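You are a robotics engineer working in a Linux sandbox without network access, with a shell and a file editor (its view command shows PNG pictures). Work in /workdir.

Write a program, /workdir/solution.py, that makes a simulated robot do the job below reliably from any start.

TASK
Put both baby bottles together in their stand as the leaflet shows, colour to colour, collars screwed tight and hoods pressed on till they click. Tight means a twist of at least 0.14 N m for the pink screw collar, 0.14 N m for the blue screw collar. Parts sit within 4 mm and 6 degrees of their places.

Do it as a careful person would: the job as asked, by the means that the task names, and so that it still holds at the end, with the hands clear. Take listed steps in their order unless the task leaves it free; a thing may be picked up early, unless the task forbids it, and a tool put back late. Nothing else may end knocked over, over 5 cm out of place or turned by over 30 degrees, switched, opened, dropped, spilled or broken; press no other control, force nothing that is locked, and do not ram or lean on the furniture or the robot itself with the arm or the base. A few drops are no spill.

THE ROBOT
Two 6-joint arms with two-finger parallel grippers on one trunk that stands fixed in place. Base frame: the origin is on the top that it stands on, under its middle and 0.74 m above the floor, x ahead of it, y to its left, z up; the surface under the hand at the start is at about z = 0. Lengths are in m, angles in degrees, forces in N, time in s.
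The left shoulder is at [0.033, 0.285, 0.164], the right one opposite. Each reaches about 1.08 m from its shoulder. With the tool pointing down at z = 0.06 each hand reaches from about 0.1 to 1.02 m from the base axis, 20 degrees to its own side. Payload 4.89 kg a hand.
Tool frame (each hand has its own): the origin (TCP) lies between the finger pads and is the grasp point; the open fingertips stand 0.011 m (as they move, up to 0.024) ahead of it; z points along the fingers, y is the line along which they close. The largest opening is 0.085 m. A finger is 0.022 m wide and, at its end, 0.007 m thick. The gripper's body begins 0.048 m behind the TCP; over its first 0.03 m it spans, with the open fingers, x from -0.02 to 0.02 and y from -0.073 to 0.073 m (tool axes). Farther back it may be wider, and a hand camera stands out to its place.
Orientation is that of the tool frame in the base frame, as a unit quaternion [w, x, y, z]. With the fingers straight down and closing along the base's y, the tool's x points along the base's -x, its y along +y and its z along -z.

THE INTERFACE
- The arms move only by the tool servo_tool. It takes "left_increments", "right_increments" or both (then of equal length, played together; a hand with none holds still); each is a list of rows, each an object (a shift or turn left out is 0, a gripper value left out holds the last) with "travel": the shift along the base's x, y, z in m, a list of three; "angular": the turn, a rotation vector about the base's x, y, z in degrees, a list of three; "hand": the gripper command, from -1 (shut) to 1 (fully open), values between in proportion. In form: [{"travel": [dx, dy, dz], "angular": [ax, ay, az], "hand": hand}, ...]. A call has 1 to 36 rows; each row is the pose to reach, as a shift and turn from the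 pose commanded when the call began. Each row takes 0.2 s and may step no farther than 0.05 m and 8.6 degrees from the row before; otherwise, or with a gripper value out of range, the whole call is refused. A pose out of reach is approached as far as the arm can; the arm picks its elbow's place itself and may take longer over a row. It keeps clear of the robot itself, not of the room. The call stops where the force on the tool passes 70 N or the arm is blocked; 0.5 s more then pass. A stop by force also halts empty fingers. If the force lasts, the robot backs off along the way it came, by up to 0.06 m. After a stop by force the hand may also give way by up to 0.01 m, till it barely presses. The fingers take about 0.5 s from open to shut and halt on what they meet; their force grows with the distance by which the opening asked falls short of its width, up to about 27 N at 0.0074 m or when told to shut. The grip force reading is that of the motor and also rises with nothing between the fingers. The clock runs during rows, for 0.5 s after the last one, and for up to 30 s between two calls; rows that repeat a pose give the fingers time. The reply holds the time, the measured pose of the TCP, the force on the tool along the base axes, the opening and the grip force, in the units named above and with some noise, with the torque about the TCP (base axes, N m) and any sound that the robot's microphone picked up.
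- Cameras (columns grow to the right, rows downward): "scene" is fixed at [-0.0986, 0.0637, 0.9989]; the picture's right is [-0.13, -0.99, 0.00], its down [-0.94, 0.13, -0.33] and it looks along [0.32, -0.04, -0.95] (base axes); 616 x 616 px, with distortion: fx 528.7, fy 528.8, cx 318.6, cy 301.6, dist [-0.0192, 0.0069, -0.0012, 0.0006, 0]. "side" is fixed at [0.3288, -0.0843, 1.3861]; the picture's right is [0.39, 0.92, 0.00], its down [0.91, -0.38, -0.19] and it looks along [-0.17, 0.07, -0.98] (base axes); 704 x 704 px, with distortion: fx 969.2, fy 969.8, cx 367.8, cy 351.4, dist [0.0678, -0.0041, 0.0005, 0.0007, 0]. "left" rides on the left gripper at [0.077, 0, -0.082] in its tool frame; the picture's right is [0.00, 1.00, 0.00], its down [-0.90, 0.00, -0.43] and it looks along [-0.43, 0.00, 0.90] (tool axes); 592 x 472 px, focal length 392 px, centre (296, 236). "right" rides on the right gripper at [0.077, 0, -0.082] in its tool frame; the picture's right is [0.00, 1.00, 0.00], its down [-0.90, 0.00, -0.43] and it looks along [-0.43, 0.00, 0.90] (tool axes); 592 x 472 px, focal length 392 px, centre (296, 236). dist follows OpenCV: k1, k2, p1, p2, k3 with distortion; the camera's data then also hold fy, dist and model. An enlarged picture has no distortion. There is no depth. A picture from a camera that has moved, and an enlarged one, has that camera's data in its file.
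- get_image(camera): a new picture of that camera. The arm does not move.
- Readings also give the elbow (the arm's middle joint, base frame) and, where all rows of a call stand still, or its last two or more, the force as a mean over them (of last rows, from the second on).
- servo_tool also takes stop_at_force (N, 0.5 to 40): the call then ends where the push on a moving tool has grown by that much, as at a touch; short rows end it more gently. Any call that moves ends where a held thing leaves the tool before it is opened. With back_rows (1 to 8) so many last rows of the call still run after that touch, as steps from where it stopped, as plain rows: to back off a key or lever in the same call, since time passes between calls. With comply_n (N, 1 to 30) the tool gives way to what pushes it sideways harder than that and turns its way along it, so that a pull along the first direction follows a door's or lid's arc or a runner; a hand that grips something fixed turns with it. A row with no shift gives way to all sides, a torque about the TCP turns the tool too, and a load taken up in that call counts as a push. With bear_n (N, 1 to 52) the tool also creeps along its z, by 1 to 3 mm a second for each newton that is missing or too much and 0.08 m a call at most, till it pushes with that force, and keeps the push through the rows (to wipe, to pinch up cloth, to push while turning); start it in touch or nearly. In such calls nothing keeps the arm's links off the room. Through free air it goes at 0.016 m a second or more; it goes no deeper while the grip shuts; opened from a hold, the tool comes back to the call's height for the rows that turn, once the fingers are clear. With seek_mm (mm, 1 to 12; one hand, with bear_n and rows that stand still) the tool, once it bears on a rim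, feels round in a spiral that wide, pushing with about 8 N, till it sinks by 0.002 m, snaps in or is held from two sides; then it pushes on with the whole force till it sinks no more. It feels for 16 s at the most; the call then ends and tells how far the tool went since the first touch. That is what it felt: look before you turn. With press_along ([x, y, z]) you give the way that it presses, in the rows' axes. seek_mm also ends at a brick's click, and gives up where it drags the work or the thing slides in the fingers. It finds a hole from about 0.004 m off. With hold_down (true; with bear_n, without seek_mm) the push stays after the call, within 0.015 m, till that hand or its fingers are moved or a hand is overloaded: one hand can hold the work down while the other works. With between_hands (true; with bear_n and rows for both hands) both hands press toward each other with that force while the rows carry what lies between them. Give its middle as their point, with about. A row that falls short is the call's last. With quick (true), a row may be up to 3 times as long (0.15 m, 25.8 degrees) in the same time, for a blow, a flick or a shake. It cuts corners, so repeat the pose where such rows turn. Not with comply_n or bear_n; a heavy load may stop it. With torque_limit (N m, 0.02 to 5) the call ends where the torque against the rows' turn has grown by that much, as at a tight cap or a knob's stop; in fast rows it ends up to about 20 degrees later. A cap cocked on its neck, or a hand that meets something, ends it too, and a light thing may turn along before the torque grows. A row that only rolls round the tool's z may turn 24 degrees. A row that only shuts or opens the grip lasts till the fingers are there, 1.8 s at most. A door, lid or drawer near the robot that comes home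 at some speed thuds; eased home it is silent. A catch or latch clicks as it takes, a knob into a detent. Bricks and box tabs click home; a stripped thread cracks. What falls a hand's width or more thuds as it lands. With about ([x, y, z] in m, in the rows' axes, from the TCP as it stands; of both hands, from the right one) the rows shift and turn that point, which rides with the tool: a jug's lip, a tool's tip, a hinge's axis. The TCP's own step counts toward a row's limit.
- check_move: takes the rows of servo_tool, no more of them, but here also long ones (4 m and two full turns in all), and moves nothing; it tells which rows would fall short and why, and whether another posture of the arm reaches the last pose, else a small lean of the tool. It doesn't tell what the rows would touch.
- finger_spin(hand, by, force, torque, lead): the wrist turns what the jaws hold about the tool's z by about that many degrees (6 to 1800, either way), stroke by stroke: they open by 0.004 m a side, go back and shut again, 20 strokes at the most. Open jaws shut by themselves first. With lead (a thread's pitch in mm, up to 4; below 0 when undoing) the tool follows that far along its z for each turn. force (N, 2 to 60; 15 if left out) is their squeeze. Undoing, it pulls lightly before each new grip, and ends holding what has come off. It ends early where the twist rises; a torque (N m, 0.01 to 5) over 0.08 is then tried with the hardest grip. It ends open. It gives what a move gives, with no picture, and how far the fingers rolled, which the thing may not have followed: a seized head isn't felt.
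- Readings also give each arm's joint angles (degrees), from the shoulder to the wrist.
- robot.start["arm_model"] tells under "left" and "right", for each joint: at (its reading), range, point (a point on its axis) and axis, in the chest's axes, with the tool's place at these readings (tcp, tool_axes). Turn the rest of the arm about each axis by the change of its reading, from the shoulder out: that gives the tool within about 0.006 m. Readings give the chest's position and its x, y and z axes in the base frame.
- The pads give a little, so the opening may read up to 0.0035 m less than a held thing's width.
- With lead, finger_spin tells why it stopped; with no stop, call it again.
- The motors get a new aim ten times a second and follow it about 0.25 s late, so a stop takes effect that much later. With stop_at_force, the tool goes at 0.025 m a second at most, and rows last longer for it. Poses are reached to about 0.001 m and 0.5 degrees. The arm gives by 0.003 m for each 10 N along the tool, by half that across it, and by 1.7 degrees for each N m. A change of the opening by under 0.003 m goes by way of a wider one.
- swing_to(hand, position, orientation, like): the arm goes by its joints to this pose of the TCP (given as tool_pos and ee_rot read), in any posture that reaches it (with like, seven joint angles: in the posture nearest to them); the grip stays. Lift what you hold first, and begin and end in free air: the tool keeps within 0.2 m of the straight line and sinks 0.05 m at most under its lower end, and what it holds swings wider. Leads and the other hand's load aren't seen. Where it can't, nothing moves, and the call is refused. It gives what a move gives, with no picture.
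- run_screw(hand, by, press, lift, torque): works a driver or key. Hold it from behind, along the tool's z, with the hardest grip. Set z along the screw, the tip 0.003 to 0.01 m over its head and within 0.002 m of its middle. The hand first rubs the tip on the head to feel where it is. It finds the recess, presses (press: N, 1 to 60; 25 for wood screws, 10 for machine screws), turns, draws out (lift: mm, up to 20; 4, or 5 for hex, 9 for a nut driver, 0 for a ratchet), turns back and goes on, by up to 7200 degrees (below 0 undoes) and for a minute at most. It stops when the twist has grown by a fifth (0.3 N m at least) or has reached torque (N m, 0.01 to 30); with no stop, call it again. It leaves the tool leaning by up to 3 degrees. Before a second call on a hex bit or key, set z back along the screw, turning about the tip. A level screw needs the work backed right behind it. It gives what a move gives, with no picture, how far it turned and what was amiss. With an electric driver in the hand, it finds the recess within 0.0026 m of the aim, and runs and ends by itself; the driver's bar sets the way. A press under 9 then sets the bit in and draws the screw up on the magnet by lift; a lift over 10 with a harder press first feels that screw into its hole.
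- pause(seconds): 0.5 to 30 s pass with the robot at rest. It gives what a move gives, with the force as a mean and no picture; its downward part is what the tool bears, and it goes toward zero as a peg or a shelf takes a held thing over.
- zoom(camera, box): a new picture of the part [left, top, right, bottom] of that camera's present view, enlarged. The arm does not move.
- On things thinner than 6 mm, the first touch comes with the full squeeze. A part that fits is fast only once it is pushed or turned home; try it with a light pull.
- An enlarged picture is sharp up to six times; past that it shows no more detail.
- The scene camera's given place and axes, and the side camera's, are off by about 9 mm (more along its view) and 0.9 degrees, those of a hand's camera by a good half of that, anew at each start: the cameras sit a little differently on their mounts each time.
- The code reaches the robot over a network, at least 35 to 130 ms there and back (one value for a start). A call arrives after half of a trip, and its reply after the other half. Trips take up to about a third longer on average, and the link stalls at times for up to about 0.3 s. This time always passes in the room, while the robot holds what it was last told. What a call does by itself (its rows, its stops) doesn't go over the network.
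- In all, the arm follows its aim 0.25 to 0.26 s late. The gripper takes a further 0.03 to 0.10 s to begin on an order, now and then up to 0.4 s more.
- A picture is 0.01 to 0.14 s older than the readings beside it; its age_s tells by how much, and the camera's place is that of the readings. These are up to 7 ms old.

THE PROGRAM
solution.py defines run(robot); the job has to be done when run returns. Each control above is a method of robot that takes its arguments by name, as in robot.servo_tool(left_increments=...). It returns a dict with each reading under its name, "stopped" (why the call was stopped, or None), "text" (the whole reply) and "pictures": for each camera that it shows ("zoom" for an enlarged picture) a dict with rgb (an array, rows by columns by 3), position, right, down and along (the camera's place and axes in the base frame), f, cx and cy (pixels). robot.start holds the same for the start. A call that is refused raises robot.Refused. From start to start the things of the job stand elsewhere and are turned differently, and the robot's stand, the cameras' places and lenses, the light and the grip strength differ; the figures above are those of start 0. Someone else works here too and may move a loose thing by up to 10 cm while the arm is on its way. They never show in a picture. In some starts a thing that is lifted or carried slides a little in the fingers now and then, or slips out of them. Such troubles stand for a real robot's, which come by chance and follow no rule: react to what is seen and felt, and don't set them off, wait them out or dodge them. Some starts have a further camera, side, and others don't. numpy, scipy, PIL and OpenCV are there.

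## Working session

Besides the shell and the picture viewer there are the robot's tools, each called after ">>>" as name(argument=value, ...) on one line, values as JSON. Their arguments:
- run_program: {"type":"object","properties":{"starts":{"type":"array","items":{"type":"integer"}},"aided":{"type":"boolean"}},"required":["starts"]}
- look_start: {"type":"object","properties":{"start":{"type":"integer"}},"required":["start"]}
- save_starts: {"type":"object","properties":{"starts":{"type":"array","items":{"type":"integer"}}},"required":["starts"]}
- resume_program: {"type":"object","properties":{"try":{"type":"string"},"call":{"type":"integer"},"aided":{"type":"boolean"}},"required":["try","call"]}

Start 0 reads:
t: 0.0
left_tool_pos: [0.5274, 0.1911, 0.3528]
left_ee_rot: [0.0, 0.0, 1.0, 0.0]
left_wrist_force: [0.5, 0.5, 0.6]
left_torque: [-0.01, -0.02, 0.02]
left_gripper_width: 0.0854
left_grip_force: 0.1
left_joint angles: [11.1, 1.5, 0.0, 87.6, 89.1, 90.0, 11.1]
left_elbow: [0.0676, 0.4121, 0.5875]
right_tool_pos: [0.5317, -0.179, 0.3172]
right_ee_rot: [0.0, 0.0, 1.0, 0.0]
right_wrist_force: [0.5, 0.4, -1.0]
right_torque: [-0.02, 0.0, -0.01]
right_gripper_width: 0.085
right_grip_force: 0.2
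right_joint angles: [12.4, 2.9, 0.0, 91.4, 94.3, 90.0, 12.4]
right_elbow: [0.0786, -0.4111, 0.5856]
chest position: [-0.0, -0.0, 0.1639]
chest axes: [[1.0, 0.0, 0.0], [0.0, 1.0, 0.0], [0.0, 0.0, 1.0]]
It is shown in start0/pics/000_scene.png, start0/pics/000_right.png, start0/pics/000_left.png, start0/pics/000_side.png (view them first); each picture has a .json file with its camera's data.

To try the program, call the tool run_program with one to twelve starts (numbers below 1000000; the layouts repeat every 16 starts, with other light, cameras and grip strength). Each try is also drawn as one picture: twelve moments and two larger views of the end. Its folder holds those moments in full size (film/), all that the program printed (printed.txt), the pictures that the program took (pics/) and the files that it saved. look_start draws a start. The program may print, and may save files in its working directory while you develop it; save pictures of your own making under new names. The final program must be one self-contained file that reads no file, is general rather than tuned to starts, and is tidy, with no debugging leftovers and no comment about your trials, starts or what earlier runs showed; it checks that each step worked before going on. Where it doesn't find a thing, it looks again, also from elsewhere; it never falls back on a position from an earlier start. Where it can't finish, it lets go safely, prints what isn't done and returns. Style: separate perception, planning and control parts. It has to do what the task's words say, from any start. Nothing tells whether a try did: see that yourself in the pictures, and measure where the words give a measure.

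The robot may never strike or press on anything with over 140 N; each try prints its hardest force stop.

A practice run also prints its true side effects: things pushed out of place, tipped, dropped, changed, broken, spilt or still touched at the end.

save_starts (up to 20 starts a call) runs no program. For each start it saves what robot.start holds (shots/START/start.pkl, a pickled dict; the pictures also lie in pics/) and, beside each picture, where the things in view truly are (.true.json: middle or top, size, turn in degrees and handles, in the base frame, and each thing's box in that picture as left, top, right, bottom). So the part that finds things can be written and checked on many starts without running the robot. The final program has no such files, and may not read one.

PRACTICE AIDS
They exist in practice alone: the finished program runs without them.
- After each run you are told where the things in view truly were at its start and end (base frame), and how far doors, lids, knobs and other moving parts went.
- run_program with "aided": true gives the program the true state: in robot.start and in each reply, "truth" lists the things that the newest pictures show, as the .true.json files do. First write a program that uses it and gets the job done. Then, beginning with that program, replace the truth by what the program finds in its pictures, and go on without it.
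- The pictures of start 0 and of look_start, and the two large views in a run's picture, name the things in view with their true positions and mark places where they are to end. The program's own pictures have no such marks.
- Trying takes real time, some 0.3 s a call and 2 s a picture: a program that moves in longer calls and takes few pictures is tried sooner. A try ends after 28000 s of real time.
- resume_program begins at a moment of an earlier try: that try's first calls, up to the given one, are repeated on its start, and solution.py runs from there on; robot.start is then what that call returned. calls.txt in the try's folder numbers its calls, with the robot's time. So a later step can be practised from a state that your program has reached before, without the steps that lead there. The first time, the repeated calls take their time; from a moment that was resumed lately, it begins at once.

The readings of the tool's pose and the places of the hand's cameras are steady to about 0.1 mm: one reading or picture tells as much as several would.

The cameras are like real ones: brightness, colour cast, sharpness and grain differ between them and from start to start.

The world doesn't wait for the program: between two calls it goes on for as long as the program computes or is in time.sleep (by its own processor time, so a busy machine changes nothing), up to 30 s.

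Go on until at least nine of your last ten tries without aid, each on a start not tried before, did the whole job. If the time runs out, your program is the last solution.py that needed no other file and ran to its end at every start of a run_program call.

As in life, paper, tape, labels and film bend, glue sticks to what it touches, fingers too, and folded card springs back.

```bash
cd /workdir; ls -laR . | head -60; nproc; free -g; python3 -c "import cv2, numpy, scipy; print(cv2.__version__, numpy.__version__, scipy.__version__)"
```

```text
.:
total 16
drwxr-xr-x  4 agent agent 4096 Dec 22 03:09 .
drwxr-xr-x 22 root  root  4096 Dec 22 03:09 ..
drwxr-xr-x  2 agent agent 4096 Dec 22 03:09 pics
drwxr-xr-x  3 agent agent 4096 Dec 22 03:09 start0

./pics:
total 8
drwxr-xr-x 2 agent agent 4096 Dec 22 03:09 .
drwxr-xr-x 4 agent agent 4096 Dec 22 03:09 ..

./start0:
total 12
drwxr-xr-x 3 agent agent 4096 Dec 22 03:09 .
drwxr-xr-x 4 agent agent 4096 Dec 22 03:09 ..
drwxr-xr-x 2 agent agent 4096 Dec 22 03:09 pics

./start0/pics:
total 1664
drwxr-xr-x 2 agent agent   4096 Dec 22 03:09 .
drwxr-xr-x 3 agent agent   4096 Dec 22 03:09 ..
-rw-r--r-- 1 agent agent    195 Jan  1  1970 000_left.json
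-rw-r--r-- 1 agent agent 291839 Jan  1  1970 000_left.png
-rw-r--r-- 1 agent agent    195 Jan  1  1970 000_right.json
-rw-r--r-- 1 agent agent 278471 Jan  1  1970 000_right.png
-rw-r--r-- 1 agent agent    279 Jan  1  1970 000_scene.json
-rw-r--r-- 1 agent agent 474525 Jan  1  1970 000_scene.png
-rw-r--r-- 1 agent agent    274 Jan  1  1970 000_side.json
-rw-r--r-- 1 agent agent 630559 Jan  1  1970 000_side.png
2
               total        used        free      shared  buff/cache   available
Mem:               3           0           3           0           0           3
Swap:              0           0           0
4.12.0 2.3.5 1.16.1
```

View /workdir/start0/pics/000_scene.png

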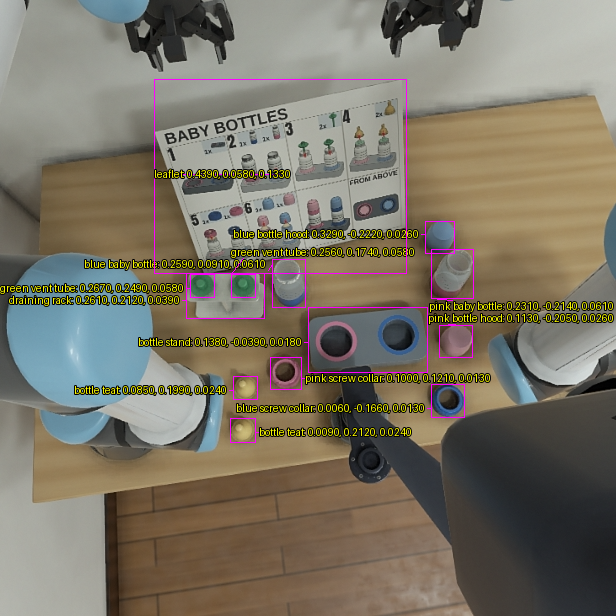

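View /workdir/start0/pics/000_side.png

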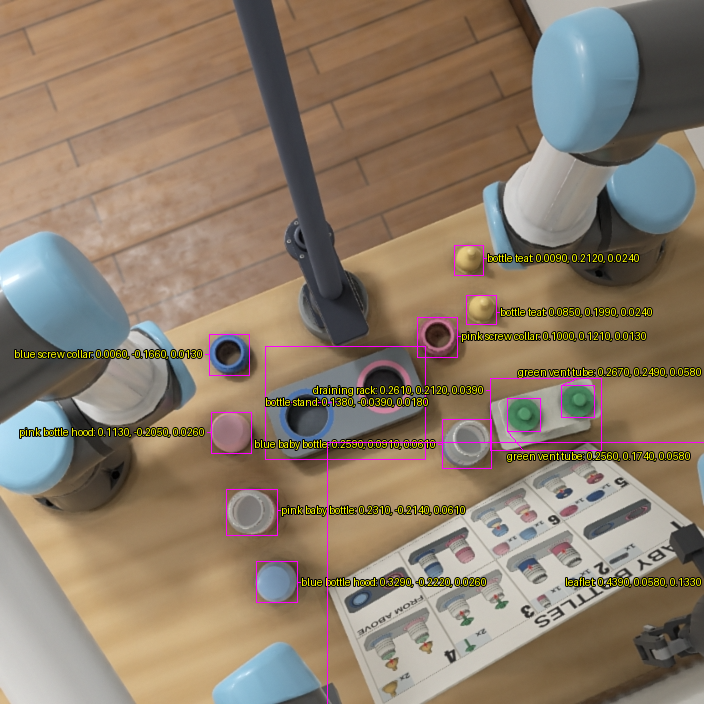

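View /workdir/start0/pics/000_left.png

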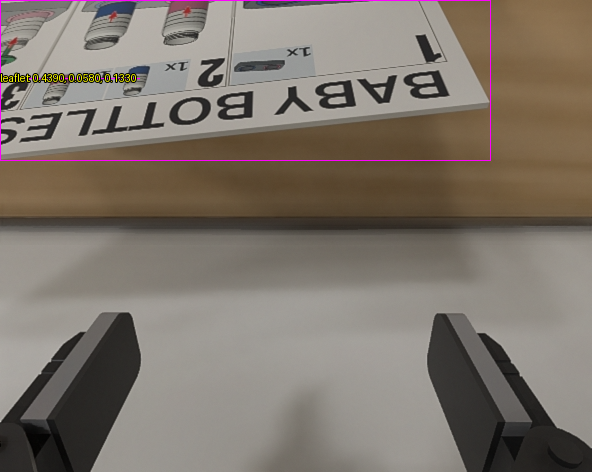

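View /workdir/start0/pics/000_right.png

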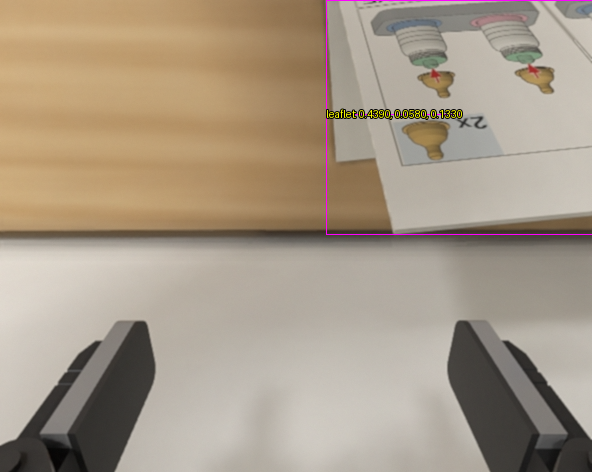

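>>> save_starts(starts=[0,1,2,3,4,5,6,7,8,9,10,11,12,13,14,15])

```text
shots/0: start.pkl, pics/000_scene.true.json, pics/000_right.true.json, pics/000_left.true.json, pics/000_side.true.json
shots/1: start.pkl, pics/000_scene.true.json, pics/000_right.true.json, pics/000_left.true.json, pics/000_side.true.json
shots/2: start.pkl, pics/000_scene.true.json, pics/000_right.true.json, pics/000_left.true.json, pics/000_side.true.json
shots/3: start.pkl, pics/000_scene.true.json, pics/000_right.true.json, pics/000_left.true.json, pics/000_side.true.json
shots/4: start.pkl, pics/000_scene.true.json, pics/000_right.true.json, pics/000_left.true.json, pics/000_side.true.json
shots/5: start.pkl, pics/000_scene.true.json, pics/000_right.true.json, pics/000_left.true.json, pics/000_side.true.json
shots/6: start.pkl, pics/000_scene.true.json, pics/000_right.true.json, pics/000_left.true.json, pics/000_side.true.json
shots/7: start.pkl, pics/000_scene.true.json, pics/000_right.true.json, pics/000_left.true.json, pics/000_side.true.json
shots/8: start.pkl, pics/000_scene.true.json, pics/000_right.true.json, pics/000_left.true.json, pics/000_side.true.json
shots/9: start.pkl, pics/000_scene.true.json, pics/000_right.true.json, pics/000_left.true.json, pics/000_side.true.json
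shots/10: start.pkl, pics/000_scene.true.json, pics/000_right.true.json, pics/000_left.true.json, pics/000_side.true.json
shots/11: start.pkl, pics/000_scene.true.json, pics/000_right.true.json, pics/000_left.true.json, pics/000_side.true.json
shots/12: start.pkl, pics/000_scene.true.json, pics/000_right.true.json, pics/000_left.true.json, pics/000_side.true.json
shots/13: start.pkl, pics/000_scene.true.json, pics/000_right.true.json, pics/000_left.true.json, pics/000_side.true.json
shots/14: start.pkl, pics/000_scene.true.json, pics/000_right.true.json, pics/000_left.true.json, pics/000_side.true.json
shots/15: start.pkl, pics/000_scene.true.json, pics/000_right.true.json, pics/000_left.true.json, pics/000_side.true.json
```

```bash
cd /workdir; for f in start0/pics/*.json; do echo $f; cat $f; echo; done; ls -R shots | head -40
```

```text
start0/pics/000_left.json
{"position": [0.4513, 0.1918, 0.4344], "right": [0.0001, 1.0, 0.0003], "down": [0.9018, -0.0003, 0.4321], "along": [0.4321, 0.0002, -0.9018], "f": 392.2, "cx": 296.0, "cy": 236.0, "age_s": 0.089}
start0/pics/000_right.json
{"position": [0.454, -0.1797, 0.3991], "right": [0.0003, 1.0, 0.0007], "down": [0.9018, -0.0006, 0.4322], "along": [0.4322, 0.0006, -0.9018], "f": 392.2, "cx": 296.0, "cy": 236.0, "age_s": 0.094}
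start0/pics/000_scene.json
{"position": [-0.0986, 0.0637, 0.9989], "right": [-0.1326, -0.9912, 0.0], "down": [-0.9372, 0.1254, -0.3254], "along": [0.3225, -0.0431, -0.9456], "f": 528.7, "cx": 318.6, "cy": 301.6, "fy": 528.8, "dist": [-0.0192, 0.0069, -0.0012, 0.0006, 0], "model": "radial", "age_s": 0.115}
start0/pics/000_side.json
{"position": [0.3288, -0.0843, 1.3861], "right": [0.386, 0.9225, 0.0], "down": [0.9058, -0.379, -0.1895], "along": [-0.1748, 0.0731, -0.9819], "f": 969.2, "cx": 367.8, "cy": 351.4, "fy": 969.8, "dist": [0.0678, -0.0041, 0.0005, 0.0007, 0], "model": "radial", "age_s": 0.113}
shots:
0
1
10
11
12
13
14
15
2
3
4
5
6
7
8
9

shots/0:
pics
start.pkl

shots/0/pics:
000_left.json
000_left.png
000_left.true.json
000_right.json
000_right.png
000_right.true.json
000_scene.json
000_scene.png
000_scene.true.json
000_side.json
000_side.png
000_side.true.json

shots/1:
pics
start.pkl
```

```bash
cd /workdir; cat shots/0/pics/000_scene.true.json; echo; python3 -c "
import pickle
s=pickle.load(open('shots/0/start.pkl','rb'))
for k,v in s.items():
    if k=='pictures':
        for c,p in v.items(): print(c,{a:(b if a!='rgb' else b.shape) for a,b in p.items()})
    else: print(k,v)
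"; ls shots/*/pics | grep -c side.png
```

```text
{"time_s": 0.0, "things": [{"name": "bottle stand", "centre": [0.138, -0.039, 0.018], "size": [0.216, 0.1, 0.036], "yaw": -92.0, "tilt": 0, "foot_top_z": [0.0, 0.036], "box": [308, 307, 427, 372]}, {"name": "pink baby bottle", "centre": [0.231, -0.214, 0.061], "size": [0.058, 0.058, 0.122], "yaw": -66.0, "tilt": 0, "foot_top_z": [0.0, 0.122], "box": [431, 249, 473, 298]}, {"name": "green vent tube", "centre": [0.267, 0.249, 0.058], "size": [0.044, 0.044, 0.084], "yaw": -98.0, "tilt": 0, "foot_top_z": [0.016, 0.1], "box": [190, 274, 214, 297]}, {"name": "bottle teat", "centre": [0.009, 0.212, 0.024], "size": [0.044, 0.044, 0.047], "yaw": -121.0, "tilt": 0, "foot_top_z": [0.0, 0.047], "box": [230, 418, 255, 442]}, {"name": "blue baby bottle", "centre": [0.259, 0.091, 0.061], "size": [0.058, 0.058, 0.122], "yaw": -78.0, "tilt": 0, "foot_top_z": [0.0, 0.122], "box": [272, 259, 305, 307]}, {"name": "green vent tube", "centre": [0.256, 0.174, 0.058], "size": [0.044, 0.044, 0.084], "yaw": -98.0, "tilt": 0, "foot_top_z": [0.016, 0.1], "box": [231, 274, 255, 297]}, {"name": "bottle teat", "centre": [0.085, 0.199, 0.024], "size": [0.044, 0.044, 0.047], "yaw": -88.0, "tilt": 0, "foot_top_z": [0.0, 0.047], "box": [233, 376, 257, 399]}, {"name": "pink screw collar", "centre": [0.1, 0.121, 0.013], "size": [0.056, 0.056, 0.026], "yaw": -85.0, "tilt": 0, "foot_top_z": [0.0, 0.026], "box": [270, 357, 301, 389]}, {"name": "pink bottle hood", "centre": [0.113, -0.205, 0.026], "size": [0.055, 0.055, 0.051], "yaw": -116.0, "tilt": 0, "foot_top_z": [0.0, 0.051], "box": [439, 325, 472, 357]}, {"name": "blue screw collar", "centre": [0.006, -0.166, 0.013], "size": [0.056, 0.056, 0.026], "yaw": -107.0, "tilt": 0, "foot_top_z": [0.0, 0.026], "box":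 [431, 384, 464, 417]}, {"name": "blue bottle hood", "centre": [0.329, -0.222, 0.026], "size": [0.055, 0.055, 0.051], "yaw": -83.0, "tilt": 0, "foot_top_z": [0.0, 0.051], "box": [425, 221, 454, 253]}, {"name": "leaflet", "centre": [0.439, 0.058, 0.133], "size": [0.42, 0.193, 0.265], "yaw": -84.0, "tilt": 0, "foot_top_z": [0.0, 0.265], "box": [154, 79, 406, 273]}, {"name": "draining rack", "centre": [0.261, 0.212, 0.039], "size": [0.132, 0.072, 0.078], "yaw": -98.0, "tilt": 0, "foot_top_z": [0.0, 0.078], "box": [186, 273, 264, 318]}]}
stopped None
text t: 0.0
left_tool_pos: [0.5274, 0.1911, 0.3528]
left_ee_rot: [0.0, 0.0, 1.0, 0.0]
left_wrist_force: [0.5, 0.5, 0.6]
left_torque: [-0.01, -0.02, 0.02]
left_gripper_width: 0.0854
left_grip_force: 0.1
left_joint angles: [11.1, 1.5, 0.0, 87.6, 89.1, 90.0, 11.1]
left_elbow: [0.0676, 0.4121, 0.5875]
right_tool_pos: [0.5317, -0.179, 0.3172]
right_ee_rot: [0.0, 0.0, 1.0, 0.0]
right_wrist_force: [0.5, 0.4, -1.0]
right_torque: [-0.02, 0.0, -0.01]
right_gripper_width: 0.085
right_grip_force: 0.2
right_joint angles: [12.4, 2.9, 0.0, 91.4, 94.3, 90.0, 12.4]
right_elbow: [0.0786, -0.4111, 0.5856]
chest position: [-0.0, -0.0, 0.1639]
chest axes: [[1.0, 0.0, 0.0], [0.0, 1.0, 0.0], [0.0, 0.0, 1.0]]
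t 0.0
left_tool_pos [0.5274, 0.1911, 0.3528]
left_ee_rot [0.0, 0.0, 1.0, 0.0]
left_wrist_force [0.5, 0.5, 0.6]
left_torque [-0.01, -0.02, 0.02]
left_gripper_width 0.0854
left_grip_force 0.1
left_joint angles [11.1, 1.5, 0.0, 87.6, 89.1, 90.0, 11.1]
left_elbow [0.0676, 0.4121, 0.5875]
right_tool_pos [0.5317, -0.179, 0.3172]
right_ee_rot [0.0, 0.0, 1.0, 0.0]
right_wrist_force [0.5, 0.4, -1.0]
right_torque [-0.02, 0.0, -0.01]
right_gripper_width 0.085
right_grip_force 0.2
right_joint angles [12.4, 2.9, 0.0, 91.4, 94.3, 90.0, 12.4]
right_elbow [0.0786, -0.4111, 0.5856]
chest position [-0.0, -0.0, 0.1639]
chest axes [[1.0, 0.0, 0.0], [0.0, 1.0, 0.0], [0.0, 0.0, 1.0]]
scene {'position': array([-0.0986,  0.0637,  0.9989]), 'right': array([-0.1326, -0.9912,  0.    ]), 'down': array([-0.9372,  0.1254, -0.3254]), 'along': array([ 0.3225, -0.0431, -0.9456]), 'f': 528.7, 'cx': 318.6, 'cy': 301.6, 'fy': 528.8, 'dist': array([-0.0192,  0.0069, -0.0012,  0.0006,  0.    ]), 'model': 'radial', 'age_s': 0.115, 'rgb': (616, 616, 3)}
right {'position': array([ 0.454 , -0.1797,  0.3991]), 'right': array([3.e-04, 1.e+00, 7.e-04]), 'down': array([ 9.018e-01, -6.000e-04,  4.322e-01]), 'along': array([ 4.322e-01,  6.000e-04, -9.018e-01]), 'f': 392.2, 'cx': 296.0, 'cy': 236.0, 'age_s': 0.094, 'rgb': (472, 592, 3)}
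left {'position': array([0.4513, 0.1918, 0.4344]), 'right': array([1.e-04, 1.e+00, 3.e-04]), 'down': array([ 9.018e-01, -3.000e-04,  4.321e-01]), 'along': array([ 4.321e-01,  2.000e-04, -9.018e-01]), 'f': 392.2, 'cx': 296.0, 'cy': 236.0, 'age_s': 0.089, 'rgb': (472, 592, 3)}
side {'position': array([ 0.3288, -0.0843,  1.3861]), 'right': array([0.386 , 0.9225, 0.    ]), 'down': array([ 0.9058, -0.379 , -0.1895]), 'along': array([-0.1748,  0.0731, -0.9819]), 'f': 969.2, 'cx': 367.8, 'cy': 351.4, 'fy': 969.8, 'dist': array([ 0.0678, -0.0041,  0.0005,  0.0007,  0.    ]), 'model': 'radial', 'age_s': 0.113, 'rgb': (704, 704, 3)}
arm_model {'left': {'at': [11.15, 1.47, 0.0, 87.65, 89.12, 90.0, 11.15], 'range': [[-170.0, 170.0], [-95.0, 112.0], [0.0, 0.0], [2.0, 164.0], [-66.0, 273.0], [-170.0, 170.0], [-175.0, 175.0]], 'point': [[0.06, 0.42, 0.0], [0.0333, 0.2846, 0.0], [0.0333, 0.2846, 0.0], [0.0693, 0.411, 0.4249], [0.4539, 0.3352, 0.4309], [0.4293, 0.2106, 0.4309], [0.5274, 0.1913, 0.331]], 'axis': [[0.0, 0.0, -1.0], [0.1934, 0.9811, 0.0], [0.0, 0.0, 0.0], [0.1934, 0.9811, 0.0], [-0.1934, -0.9811, 0.0], [0.9811, -0.1934, 0.0], [0.0, 0.0001, 1.0]], 'slides': [False, False, False, False, False, False, False], 'tcp': [0.5274, 0.1913, 0.1889], 'tool_axes': [[-1.0, 0.0, 0.0], [0.0, 1.0, -0.0001], [0.0, -0.0001, -1.0]]}, 'right': {'at': [12.4, 2.9, 0.0, 91.36, 94.27, 89.99, 12.4], 'range': [[-170.0, 170.0], [-95.0, 112.0], [0.0, 0.0], [2.0, 164.0], [-66.0, 273.0], [-170.0, 170.0], [-175.0, 175.0]], 'point': [[0.06, -0.42, 0.0], [0.0304, -0.2852, 0.0], [0.0304, -0.2852, 0.0], [0.0795, -0.4085, 0.4245], [0.4613, -0.3246, 0.3954], [0.434, -0.2006, 0.3954], [0.5317, -0.1791, 0.2954]], 'axis': [[0.0, 0.0, 1.0], [-0.2147, 0.9767, 0.0], [0.0, 0.0, 0.0], [-0.2147, 0.9767, 0.0], [0.2147, -0.9767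, 0.0], [-0.9767, -0.2147, -0.0001], [0.0, 0.0002, -1.0]], 'slides': [False, False, False, False, False, False, False], 'tcp': [0.5317, -0.1791, 0.1533], 'tool_axes': [[-1.0, 0.0, 0.0], [0.0, 1.0, 0.0002], [0.0, 0.0002, -1.0]]}}
16
```

```bash
cd /workdir; mkdir -p view; python3 -c "
import cv2, numpy as np
for g in range(4):
    ims=[cv2.imread(f'shots/{i}/pics/000_scene.png') for i in range(4*g,4*g+4)]
    print([i.shape for i in ims])
    ims=[cv2.resize(i,(616,616)) for i in ims]
    cv2.imwrite(f'view/scenes{g}.png',np.vstack([np.hstack(ims[:2]),np.hstack(ims[2:])]))
im=cv2.imread('shots/0/pics/000_scene.png')
cv2.imwrite('view/leaf0.png',cv2.resize(im[70:290,140:420],None,fx=4,fy=4,interpolation=cv2.INTER_CUBIC))
"
```

```text
[(616, 616, 3), (616, 616, 3), (616, 616, 3), (616, 616, 3)]
[(616, 616, 3), (616, 616, 3), (616, 616, 3), (616, 616, 3)]
[(616, 616, 3), (616, 616, 3), (616, 616, 3), (616, 616, 3)]
[(616, 616, 3), (616, 616, 3), (616, 616, 3), (616, 616, 3)]
```

View /workdir/view/scenes0.png

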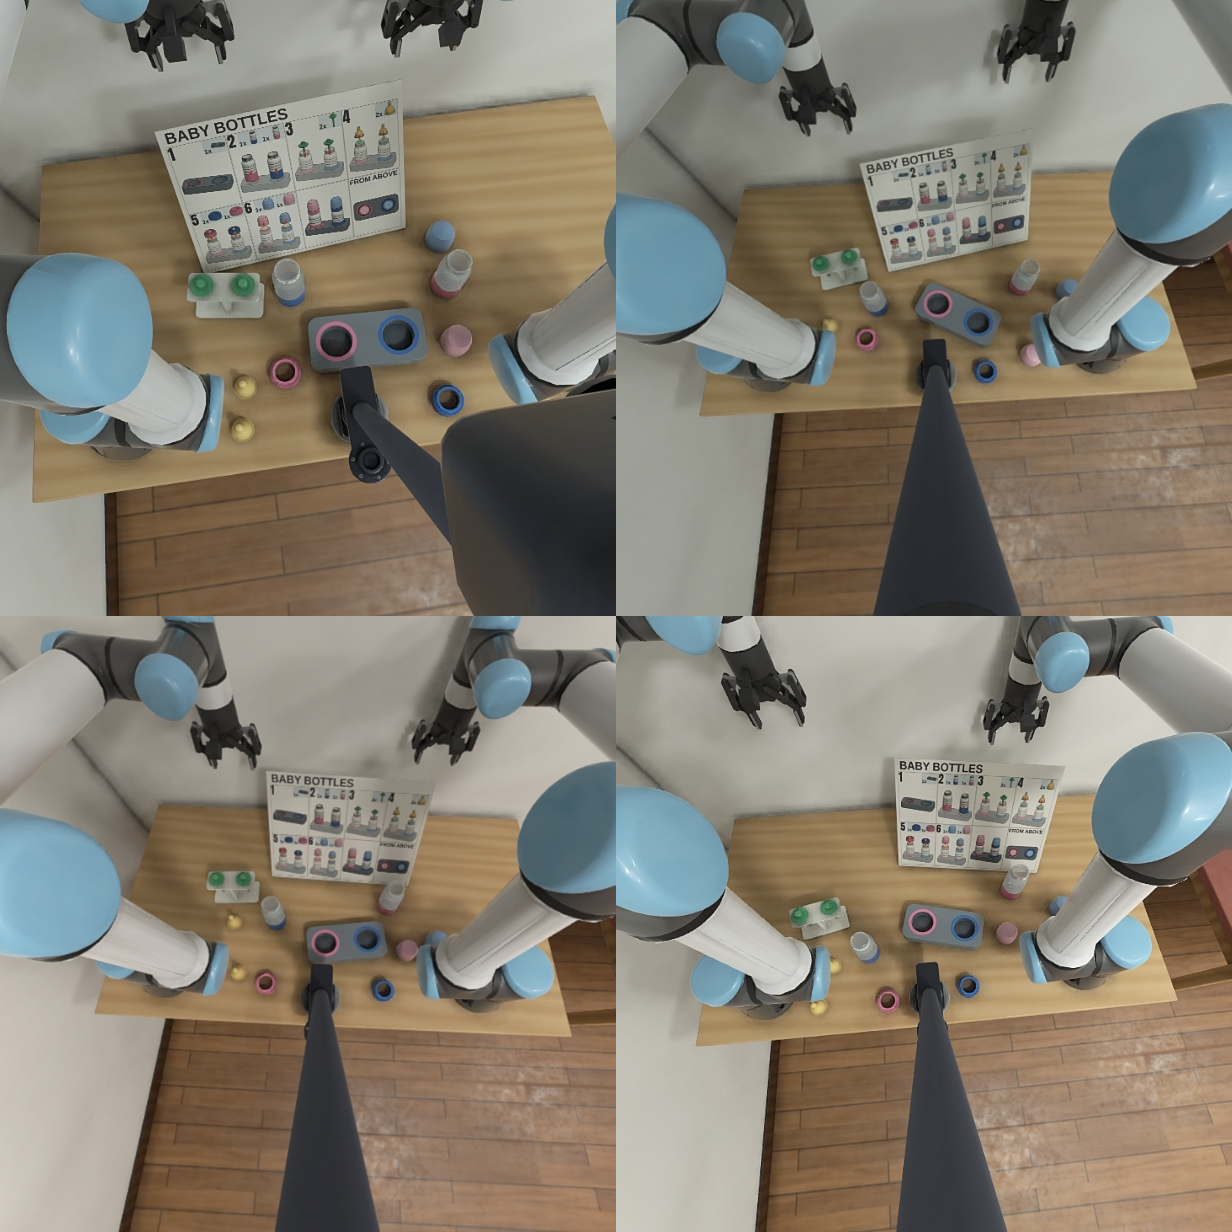

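View /workdir/view/scenes1.png

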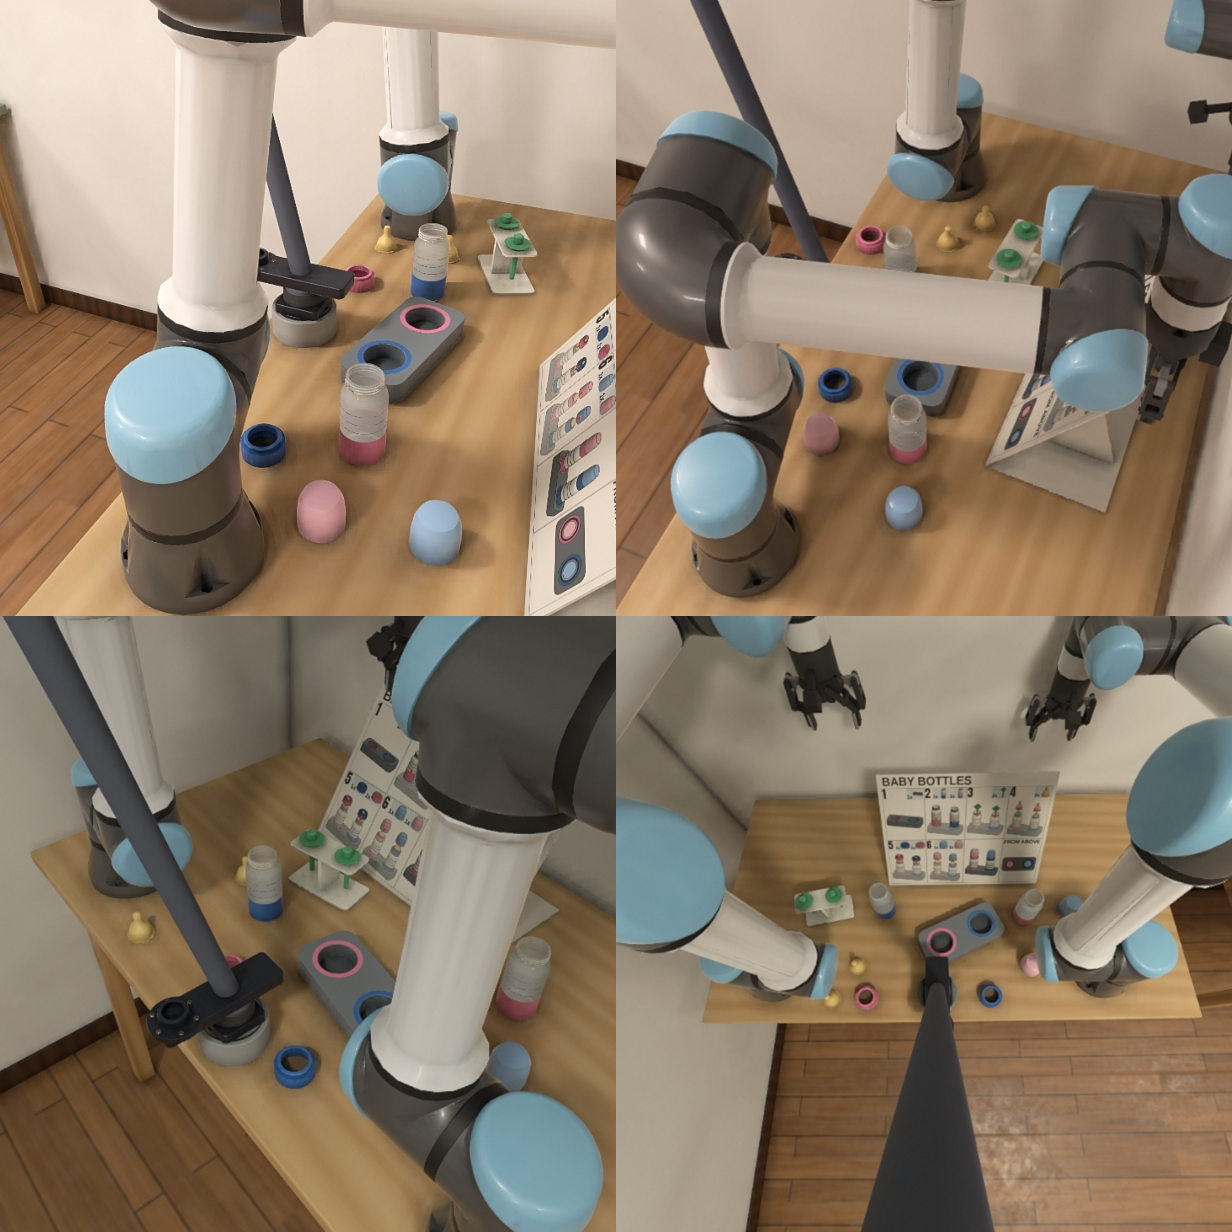

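View /workdir/view/leaf0.png

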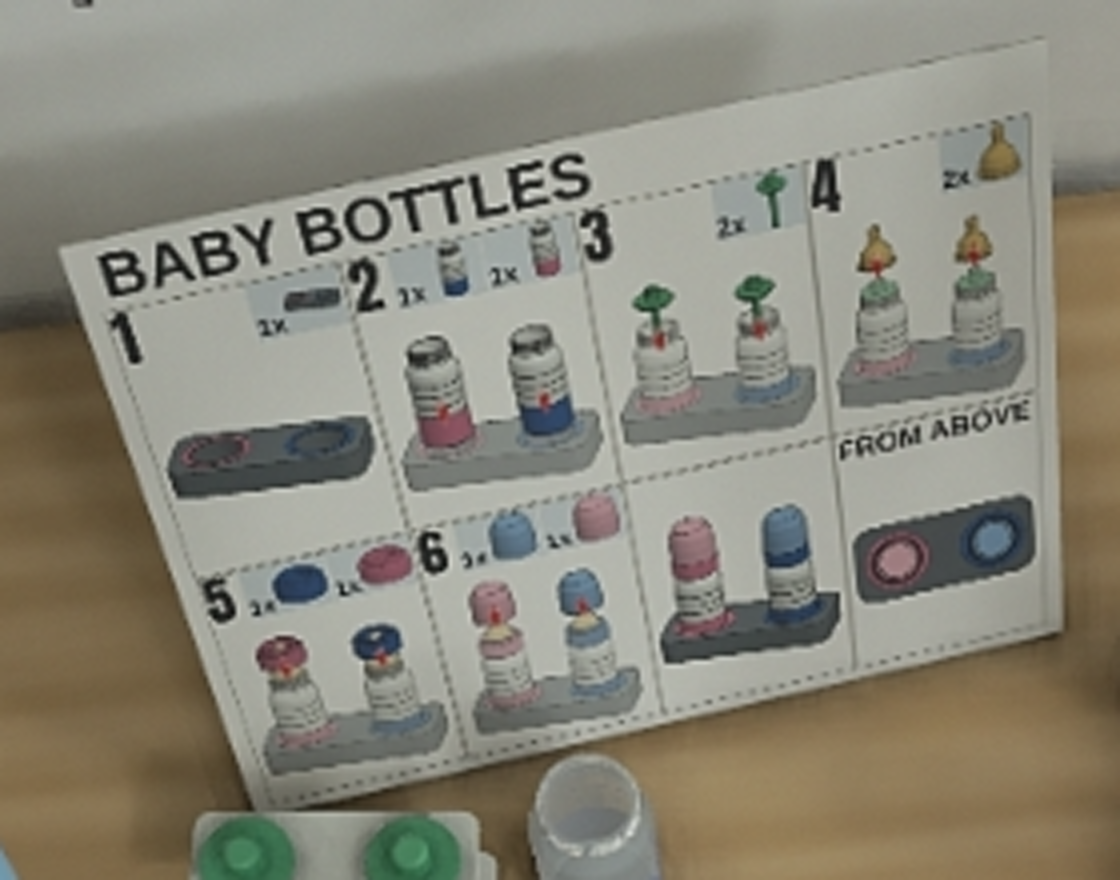

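View /workdir/view/scenes2.png

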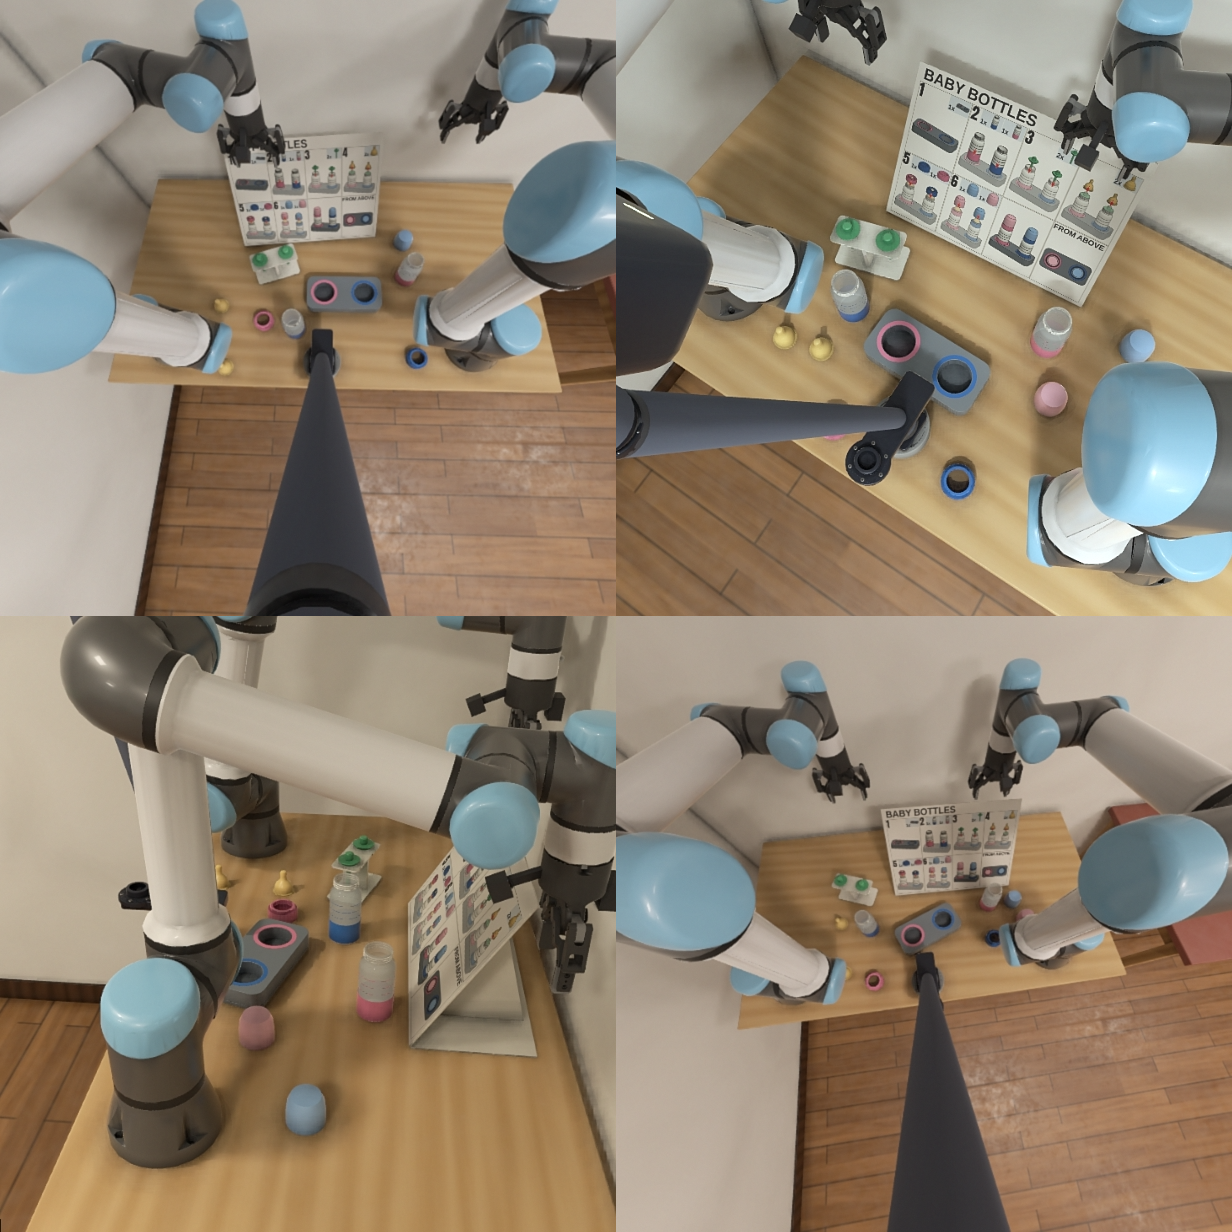

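View /workdir/view/scenes3.png

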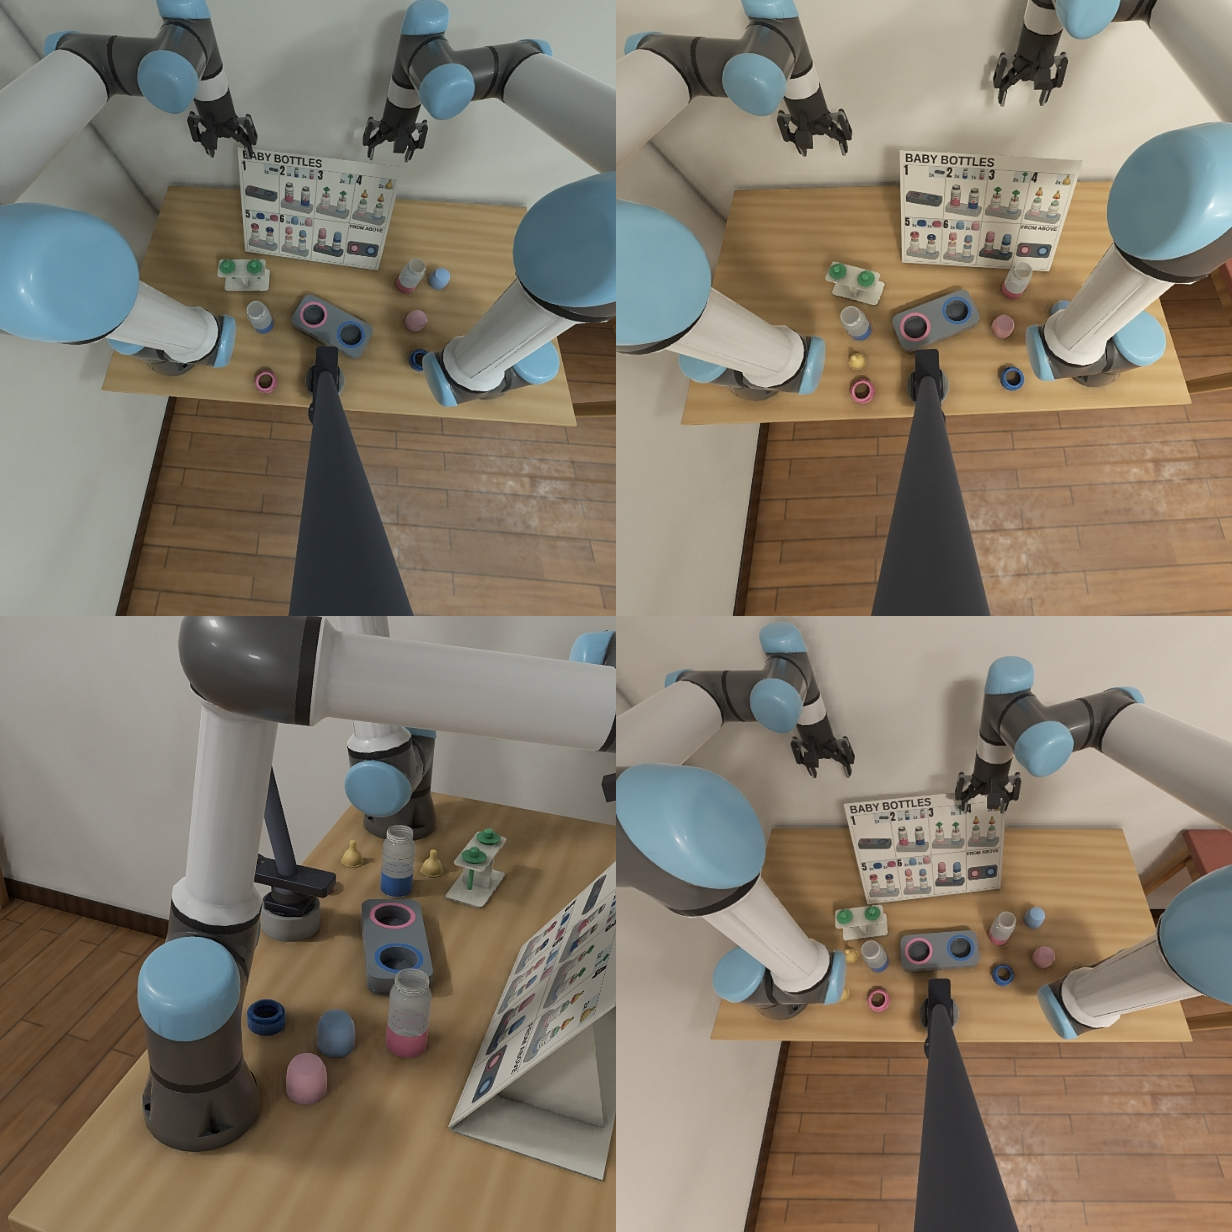

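```bash
cd /workdir; cat > truth.py <<'E'
import json,glob,pickle,numpy as np
def things(s):
    out=[]
    for f in glob.glob(f'/workdir/shots/{s}/pics/*.true.json'):
        for t in json.load(open(f))['things']:
            if not any(o['name']==t['name'] and o['centre']==t['centre'] for o in out): out.append(t)
    return out
def start(s): return pickle.load(open(f'/workdir/shots/{s}/start.pkl','rb'))
E
python3 -c "
from truth import *
import collections
A=collections.defaultdict(list)
for s in range(16):
    T=things(s); st=start(s)
    print(s,len(T),'scene',st['pictures']['scene']['position'],st['pictures']['scene']['f'],'side',st['pictures'].get('side',{}).get('position'),'L',st['left_tool_pos'],'R',st['right_tool_pos'])
    for t in T: A[t['name']].append((s,t['centre'],t['yaw'],t['size']))
for k,v in A.items():
    print(k,set(tuple(x[3]) for x in v),set(x[1][2] for x in v))
    print('  ',' '.join(f'{x[0]}:({x[1][0]:.3f},{x[1][1]:.3f}'+(f',{x[2]:.0f})' if k in ('bottle stand','leaflet','draining rack') else ')') for x in v))
"
```

```text
0 13 scene [-0.0986  0.0637  0.9989] 528.7 side [ 0.3288 -0.0843  1.3861] L [0.5274, 0.1911, 0.3528] R [0.5317, -0.179, 0.3172]
1 13 scene [-0.0995 -0.0014  0.8262] 322.8 side [0.4383 0.0354 1.0685] L [0.5188, 0.214, 0.3041] R [0.5894, -0.236, 0.3539]
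2 13 scene [-0.1006  0.0026  0.8255] 294.6 side [ 0.343  -0.0685  1.0573] L [0.5095, 0.2351, 0.2885] R [0.5885, -0.2698, 0.2572]
3 12 scene [-0.0998 -0.0057  0.8262] 310.6 side [ 0.2968 -0.0671  1.1284] L [0.5806, 0.2797, 0.3575] R [0.5941, -0.2575, 0.2678]
4 13 scene [ 0.3737 -0.7861  0.6264] 681.9 side [-0.0923 -0.0299  1.0431] L [0.5141, 0.3635, 0.2542] R [0.546, -0.129, 0.3129]
5 13 scene [ 0.4806 -0.763   1.1607] 824.2 side [-0.0985  0.0528  1.0589] L [0.5723, 0.3104, 0.2735] R [0.5321, -0.1774, 0.3527]
6 13 scene [-0.2605 -0.5233  0.7689] 671.7 side [-0.1206  0.1473  1.0214] L [0.5188, 0.2144, 0.2786] R [0.5812, -0.2645, 0.3396]
7 13 scene [-9.950e-02  1.000e-04  8.262e-01] 316.1 side [0.3961 0.2557 1.0379] L [0.5211, 0.208, 0.3484] R [0.5884, -0.2896, 0.2527]
8 13 scene [-0.101   0.0017  0.8253] 297.7 side [0.2673 0.162  1.085 ] L [0.4442, 0.1678, 0.2746] R [0.5557, -0.3533, 0.251]
9 13 scene [-0.104  -0.1583  1.0485] 604.2 side [ 0.3773 -0.2918  1.3796] L [0.4286, 0.3621, 0.305] R [0.4699, -0.0689, 0.2655]
10 13 scene [ 0.304  -1.1273  0.793 ] 772.8 side [-0.0117 -0.0498  1.0356] L [0.5528, 0.0941, 0.329] R [0.5444, -0.3538, 0.2537]
11 13 scene [-0.1001 -0.0084  0.8262] 248.8 side [ 0.2718 -0.1109  1.0672] L [0.5353, 0.1679, 0.2628] R [0.4976, -0.2589, 0.2596]
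12 13 scene [-0.0995  0.0041  0.8262] 300.1 side [0.2877 0.048  1.0968] L [0.4918, 0.2701, 0.2841] R [0.5468, -0.1253, 0.2524]
13 13 scene [-0.0995 -0.0021  0.8263] 327.3 side [ 0.3987 -0.0996  1.1235] L [0.5145, 0.2238, 0.2593] R [0.5915, -0.2363, 0.3184]
14 13 scene [ 0.4846 -1.0518  0.8291] 824.2 side [-0.0803  0.1129  0.9956] L [0.4744, 0.2994, 0.3488] R [0.5489, -0.1147, 0.3035]
15 13 scene [-9.320e-02  1.000e-04  8.309e-01] 295.5 side [ 0.3266 -0.184   1.0784] L [0.595, 0.2937, 0.2597] R [0.4622, -0.1096, 0.266]
bottle stand {(0.216, 0.1, 0.036)} {0.018}
   0:(0.138,-0.039,-92) 1:(0.158,-0.066,-119) 2:(0.157,-0.064,-82) 3:(0.190,-0.054,-104) 4:(0.165,-0.005,-103) 5:(0.191,-0.016,-87) 6:(0.178,-0.058,-99) 7:(0.153,-0.065,-64) 8:(0.201,-0.061,-90) 9:(0.121,0.024,-91) 10:(0.141,-0.061,-108) 11:(0.175,-0.023,-68) 12:(0.152,-0.009,-115) 13:(0.170,-0.027,-69) 14:(0.189,-0.008,-67) 15:(0.172,-0.002,-85)
pink baby bottle {(0.058, 0.058, 0.122)} {0.061}
   0:(0.231,-0.214) 1:(0.238,-0.247) 2:(0.280,-0.186) 3:(0.290,-0.265) 4:(0.174,-0.209) 5:(0.218,-0.186) 6:(0.353,-0.211) 7:(0.212,-0.239) 8:(0.266,-0.248) 9:(0.268,-0.138) 10:(0.337,-0.155) 11:(0.245,-0.248) 12:(0.304,-0.224) 13:(0.258,-0.242) 14:(0.272,-0.205) 15:(0.225,-0.175)
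green vent tube {(0.044, 0.044, 0.084)} {0.058}
   0:(0.267,0.249) 0:(0.256,0.174) 1:(0.298,0.287) 1:(0.313,0.212) 2:(0.304,0.304) 2:(0.308,0.228) 3:(0.231,0.318) 3:(0.247,0.243) 4:(0.244,0.323) 4:(0.275,0.254) 5:(0.267,0.253) 5:(0.259,0.178) 6:(0.303,0.207) 6:(0.318,0.132) 7:(0.228,0.338) 7:(0.243,0.263) 8:(0.276,0.181) 8:(0.302,0.110) 9:(0.239,0.263) 9:(0.258,0.190) 10:(0.306,0.274) 10:(0.280,0.203) 11:(0.362,0.250) 11:(0.335,0.179) 12:(0.283,0.292) 12:(0.289,0.216) 13:(0.288,0.220) 13:(0.265,0.147) 14:(0.268,0.283) 14:(0.260,0.207) 15:(0.247,0.258) 15:(0.258,0.183)
bottle teat {(0.044, 0.044, 0.047)} {0.024}
   0:(0.009,0.212) 0:(0.085,0.199) 1:(0.079,0.304) 1:(0.151,0.278) 2:(0.061,0.227) 2:(0.208,0.260) 3:(0.006,0.288) 3:(0.110,0.253) 4:(0.034,0.301) 4:(0.150,0.309) 5:(0.123,0.244) 5:(0.170,0.319) 6:(-0.005,0.266) 6:(0.210,0.276) 7:(-0.008,0.267) 7:(0.074,0.208) 8:(-0.016,0.268) 8:(0.164,0.303) 9:(0.045,0.200) 9:(0.027,0.270) 10:(0.017,0.224) 10:(0.149,0.214) 11:(0.064,0.265) 11:(0.238,0.276) 12:(0.070,0.300) 12:(0.148,0.302) 13:(0.073,0.178) 13:(0.115,0.296) 14:(0.024,0.238) 14:(0.175,0.265) 15:(0.056,0.266) 15:(0.162,0.252)
blue baby bottle {(0.058, 0.058, 0.122)} {0.061}
   0:(0.259,0.091) 1:(0.200,0.150) 2:(0.219,0.139) 3:(0.138,0.156) 4:(0.149,0.177) 5:(0.075,0.128) 6:(0.186,0.184) 7:(0.235,0.142) 8:(0.098,0.079) 9:(0.141,0.196) 10:(0.279,0.060) 11:(0.205,0.175) 12:(0.151,0.186) 13:(0.156,0.173) 14:(0.132,0.178) 15:(0.143,0.171)
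pink screw collar {(0.056, 0.056, 0.026)} {0.013}
   0:(0.100,0.121) 1:(0.106,0.176) 2:(0.035,0.146) 3:(0.003,0.107) 4:(0.031,0.158) 5:(-0.013,0.191) 6:(0.055,0.099) 7:(-0.007,0.177) 8:(0.118,0.170) 9:(-0.054,0.103) 10:(0.158,0.116) 11:(0.025,0.169) 12:(-0.011,0.154) 13:(-0.003,0.159) 14:(0.001,0.126) 15:(0.036,0.160)
pink bottle hood {(0.055, 0.055, 0.051)} {0.026}
   0:(0.113,-0.205) 1:(0.041,-0.246) 2:(0.143,-0.233) 3:(0.156,-0.228) 4:(0.172,-0.332) 5:(0.085,-0.222) 6:(0.098,-0.257) 7:(0.070,-0.242) 8:(0.156,-0.316) 9:(0.176,-0.193) 10:(0.158,-0.237) 11:(0.170,-0.363) 12:(0.186,-0.246) 13:(0.147,-0.200) 14:(0.175,-0.339) 15:(0.155,-0.294)
blue screw collar {(0.056, 0.056, 0.026)} {0.013}
   0:(0.006,-0.166) 1:(0.006,-0.125) 2:(0.031,-0.165) 3:(0.022,-0.104) 4:(0.061,-0.259) 5:(0.064,-0.127) 6:(0.031,-0.098) 7:(-0.006,-0.132) 8:(0.019,-0.262) 9:(-0.025,-0.128) 10:(0.004,-0.248) 11:(0.113,-0.240) 12:(0.076,-0.254) 13:(0.014,-0.209) 14:(0.068,-0.240) 15:(0.106,-0.177)
blue bottle hood {(0.055, 0.055, 0.051)} {0.026}
   0:(0.329,-0.222) 1:(0.211,-0.372) 2:(0.172,-0.317) 3:(0.220,-0.394) 4:(0.296,-0.310) 5:(0.253,-0.289) 6:(0.248,-0.281) 7:(0.229,-0.366) 8:(0.387,-0.249) 9:(0.340,-0.279) 10:(0.247,-0.396) 11:(0.245,-0.336) 12:(0.324,-0.322) 13:(0.183,-0.365) 14:(0.179,-0.243) 15:(0.276,-0.284)
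leaflet {(0.42, 0.193, 0.265)} {0.133}
   0:(0.439,0.058,-84) 1:(0.438,-0.068,-79) 2:(0.453,-0.047,-92) 3:(0.469,-0.161,-99) 4:(0.474,-0.153,-84) 5:(0.446,0.034,-92) 6:(0.478,0.085,-90) 7:(0.405,-0.076,-90) 8:(0.482,0.055,-84) 9:(0.448,0.052,-88) 10:(0.491,-0.032,-91) 11:(0.412,-0.133,-92) 12:(0.460,0.059,-95) 13:(0.426,-0.156,-96) 14:(0.470,-0.126,-92) 15:(0.451,0.026,-82)
draining rack {(0.132, 0.072, 0.078)} {0.039}
   0:(0.261,0.212,-98) 1:(0.305,0.249,-78) 2:(0.306,0.266,-87) 4:(0.260,0.288,-66) 5:(0.263,0.215,-96) 6:(0.311,0.170,-78) 7:(0.235,0.300,-79) 8:(0.289,0.145,-70) 9:(0.249,0.227,-76) 10:(0.293,0.239,-110) 11:(0.349,0.215,-111) 12:(0.286,0.254,-86) 13:(0.277,0.184,-108) 14:(0.264,0.245,-96) 15:(0.253,0.221,-82)
```

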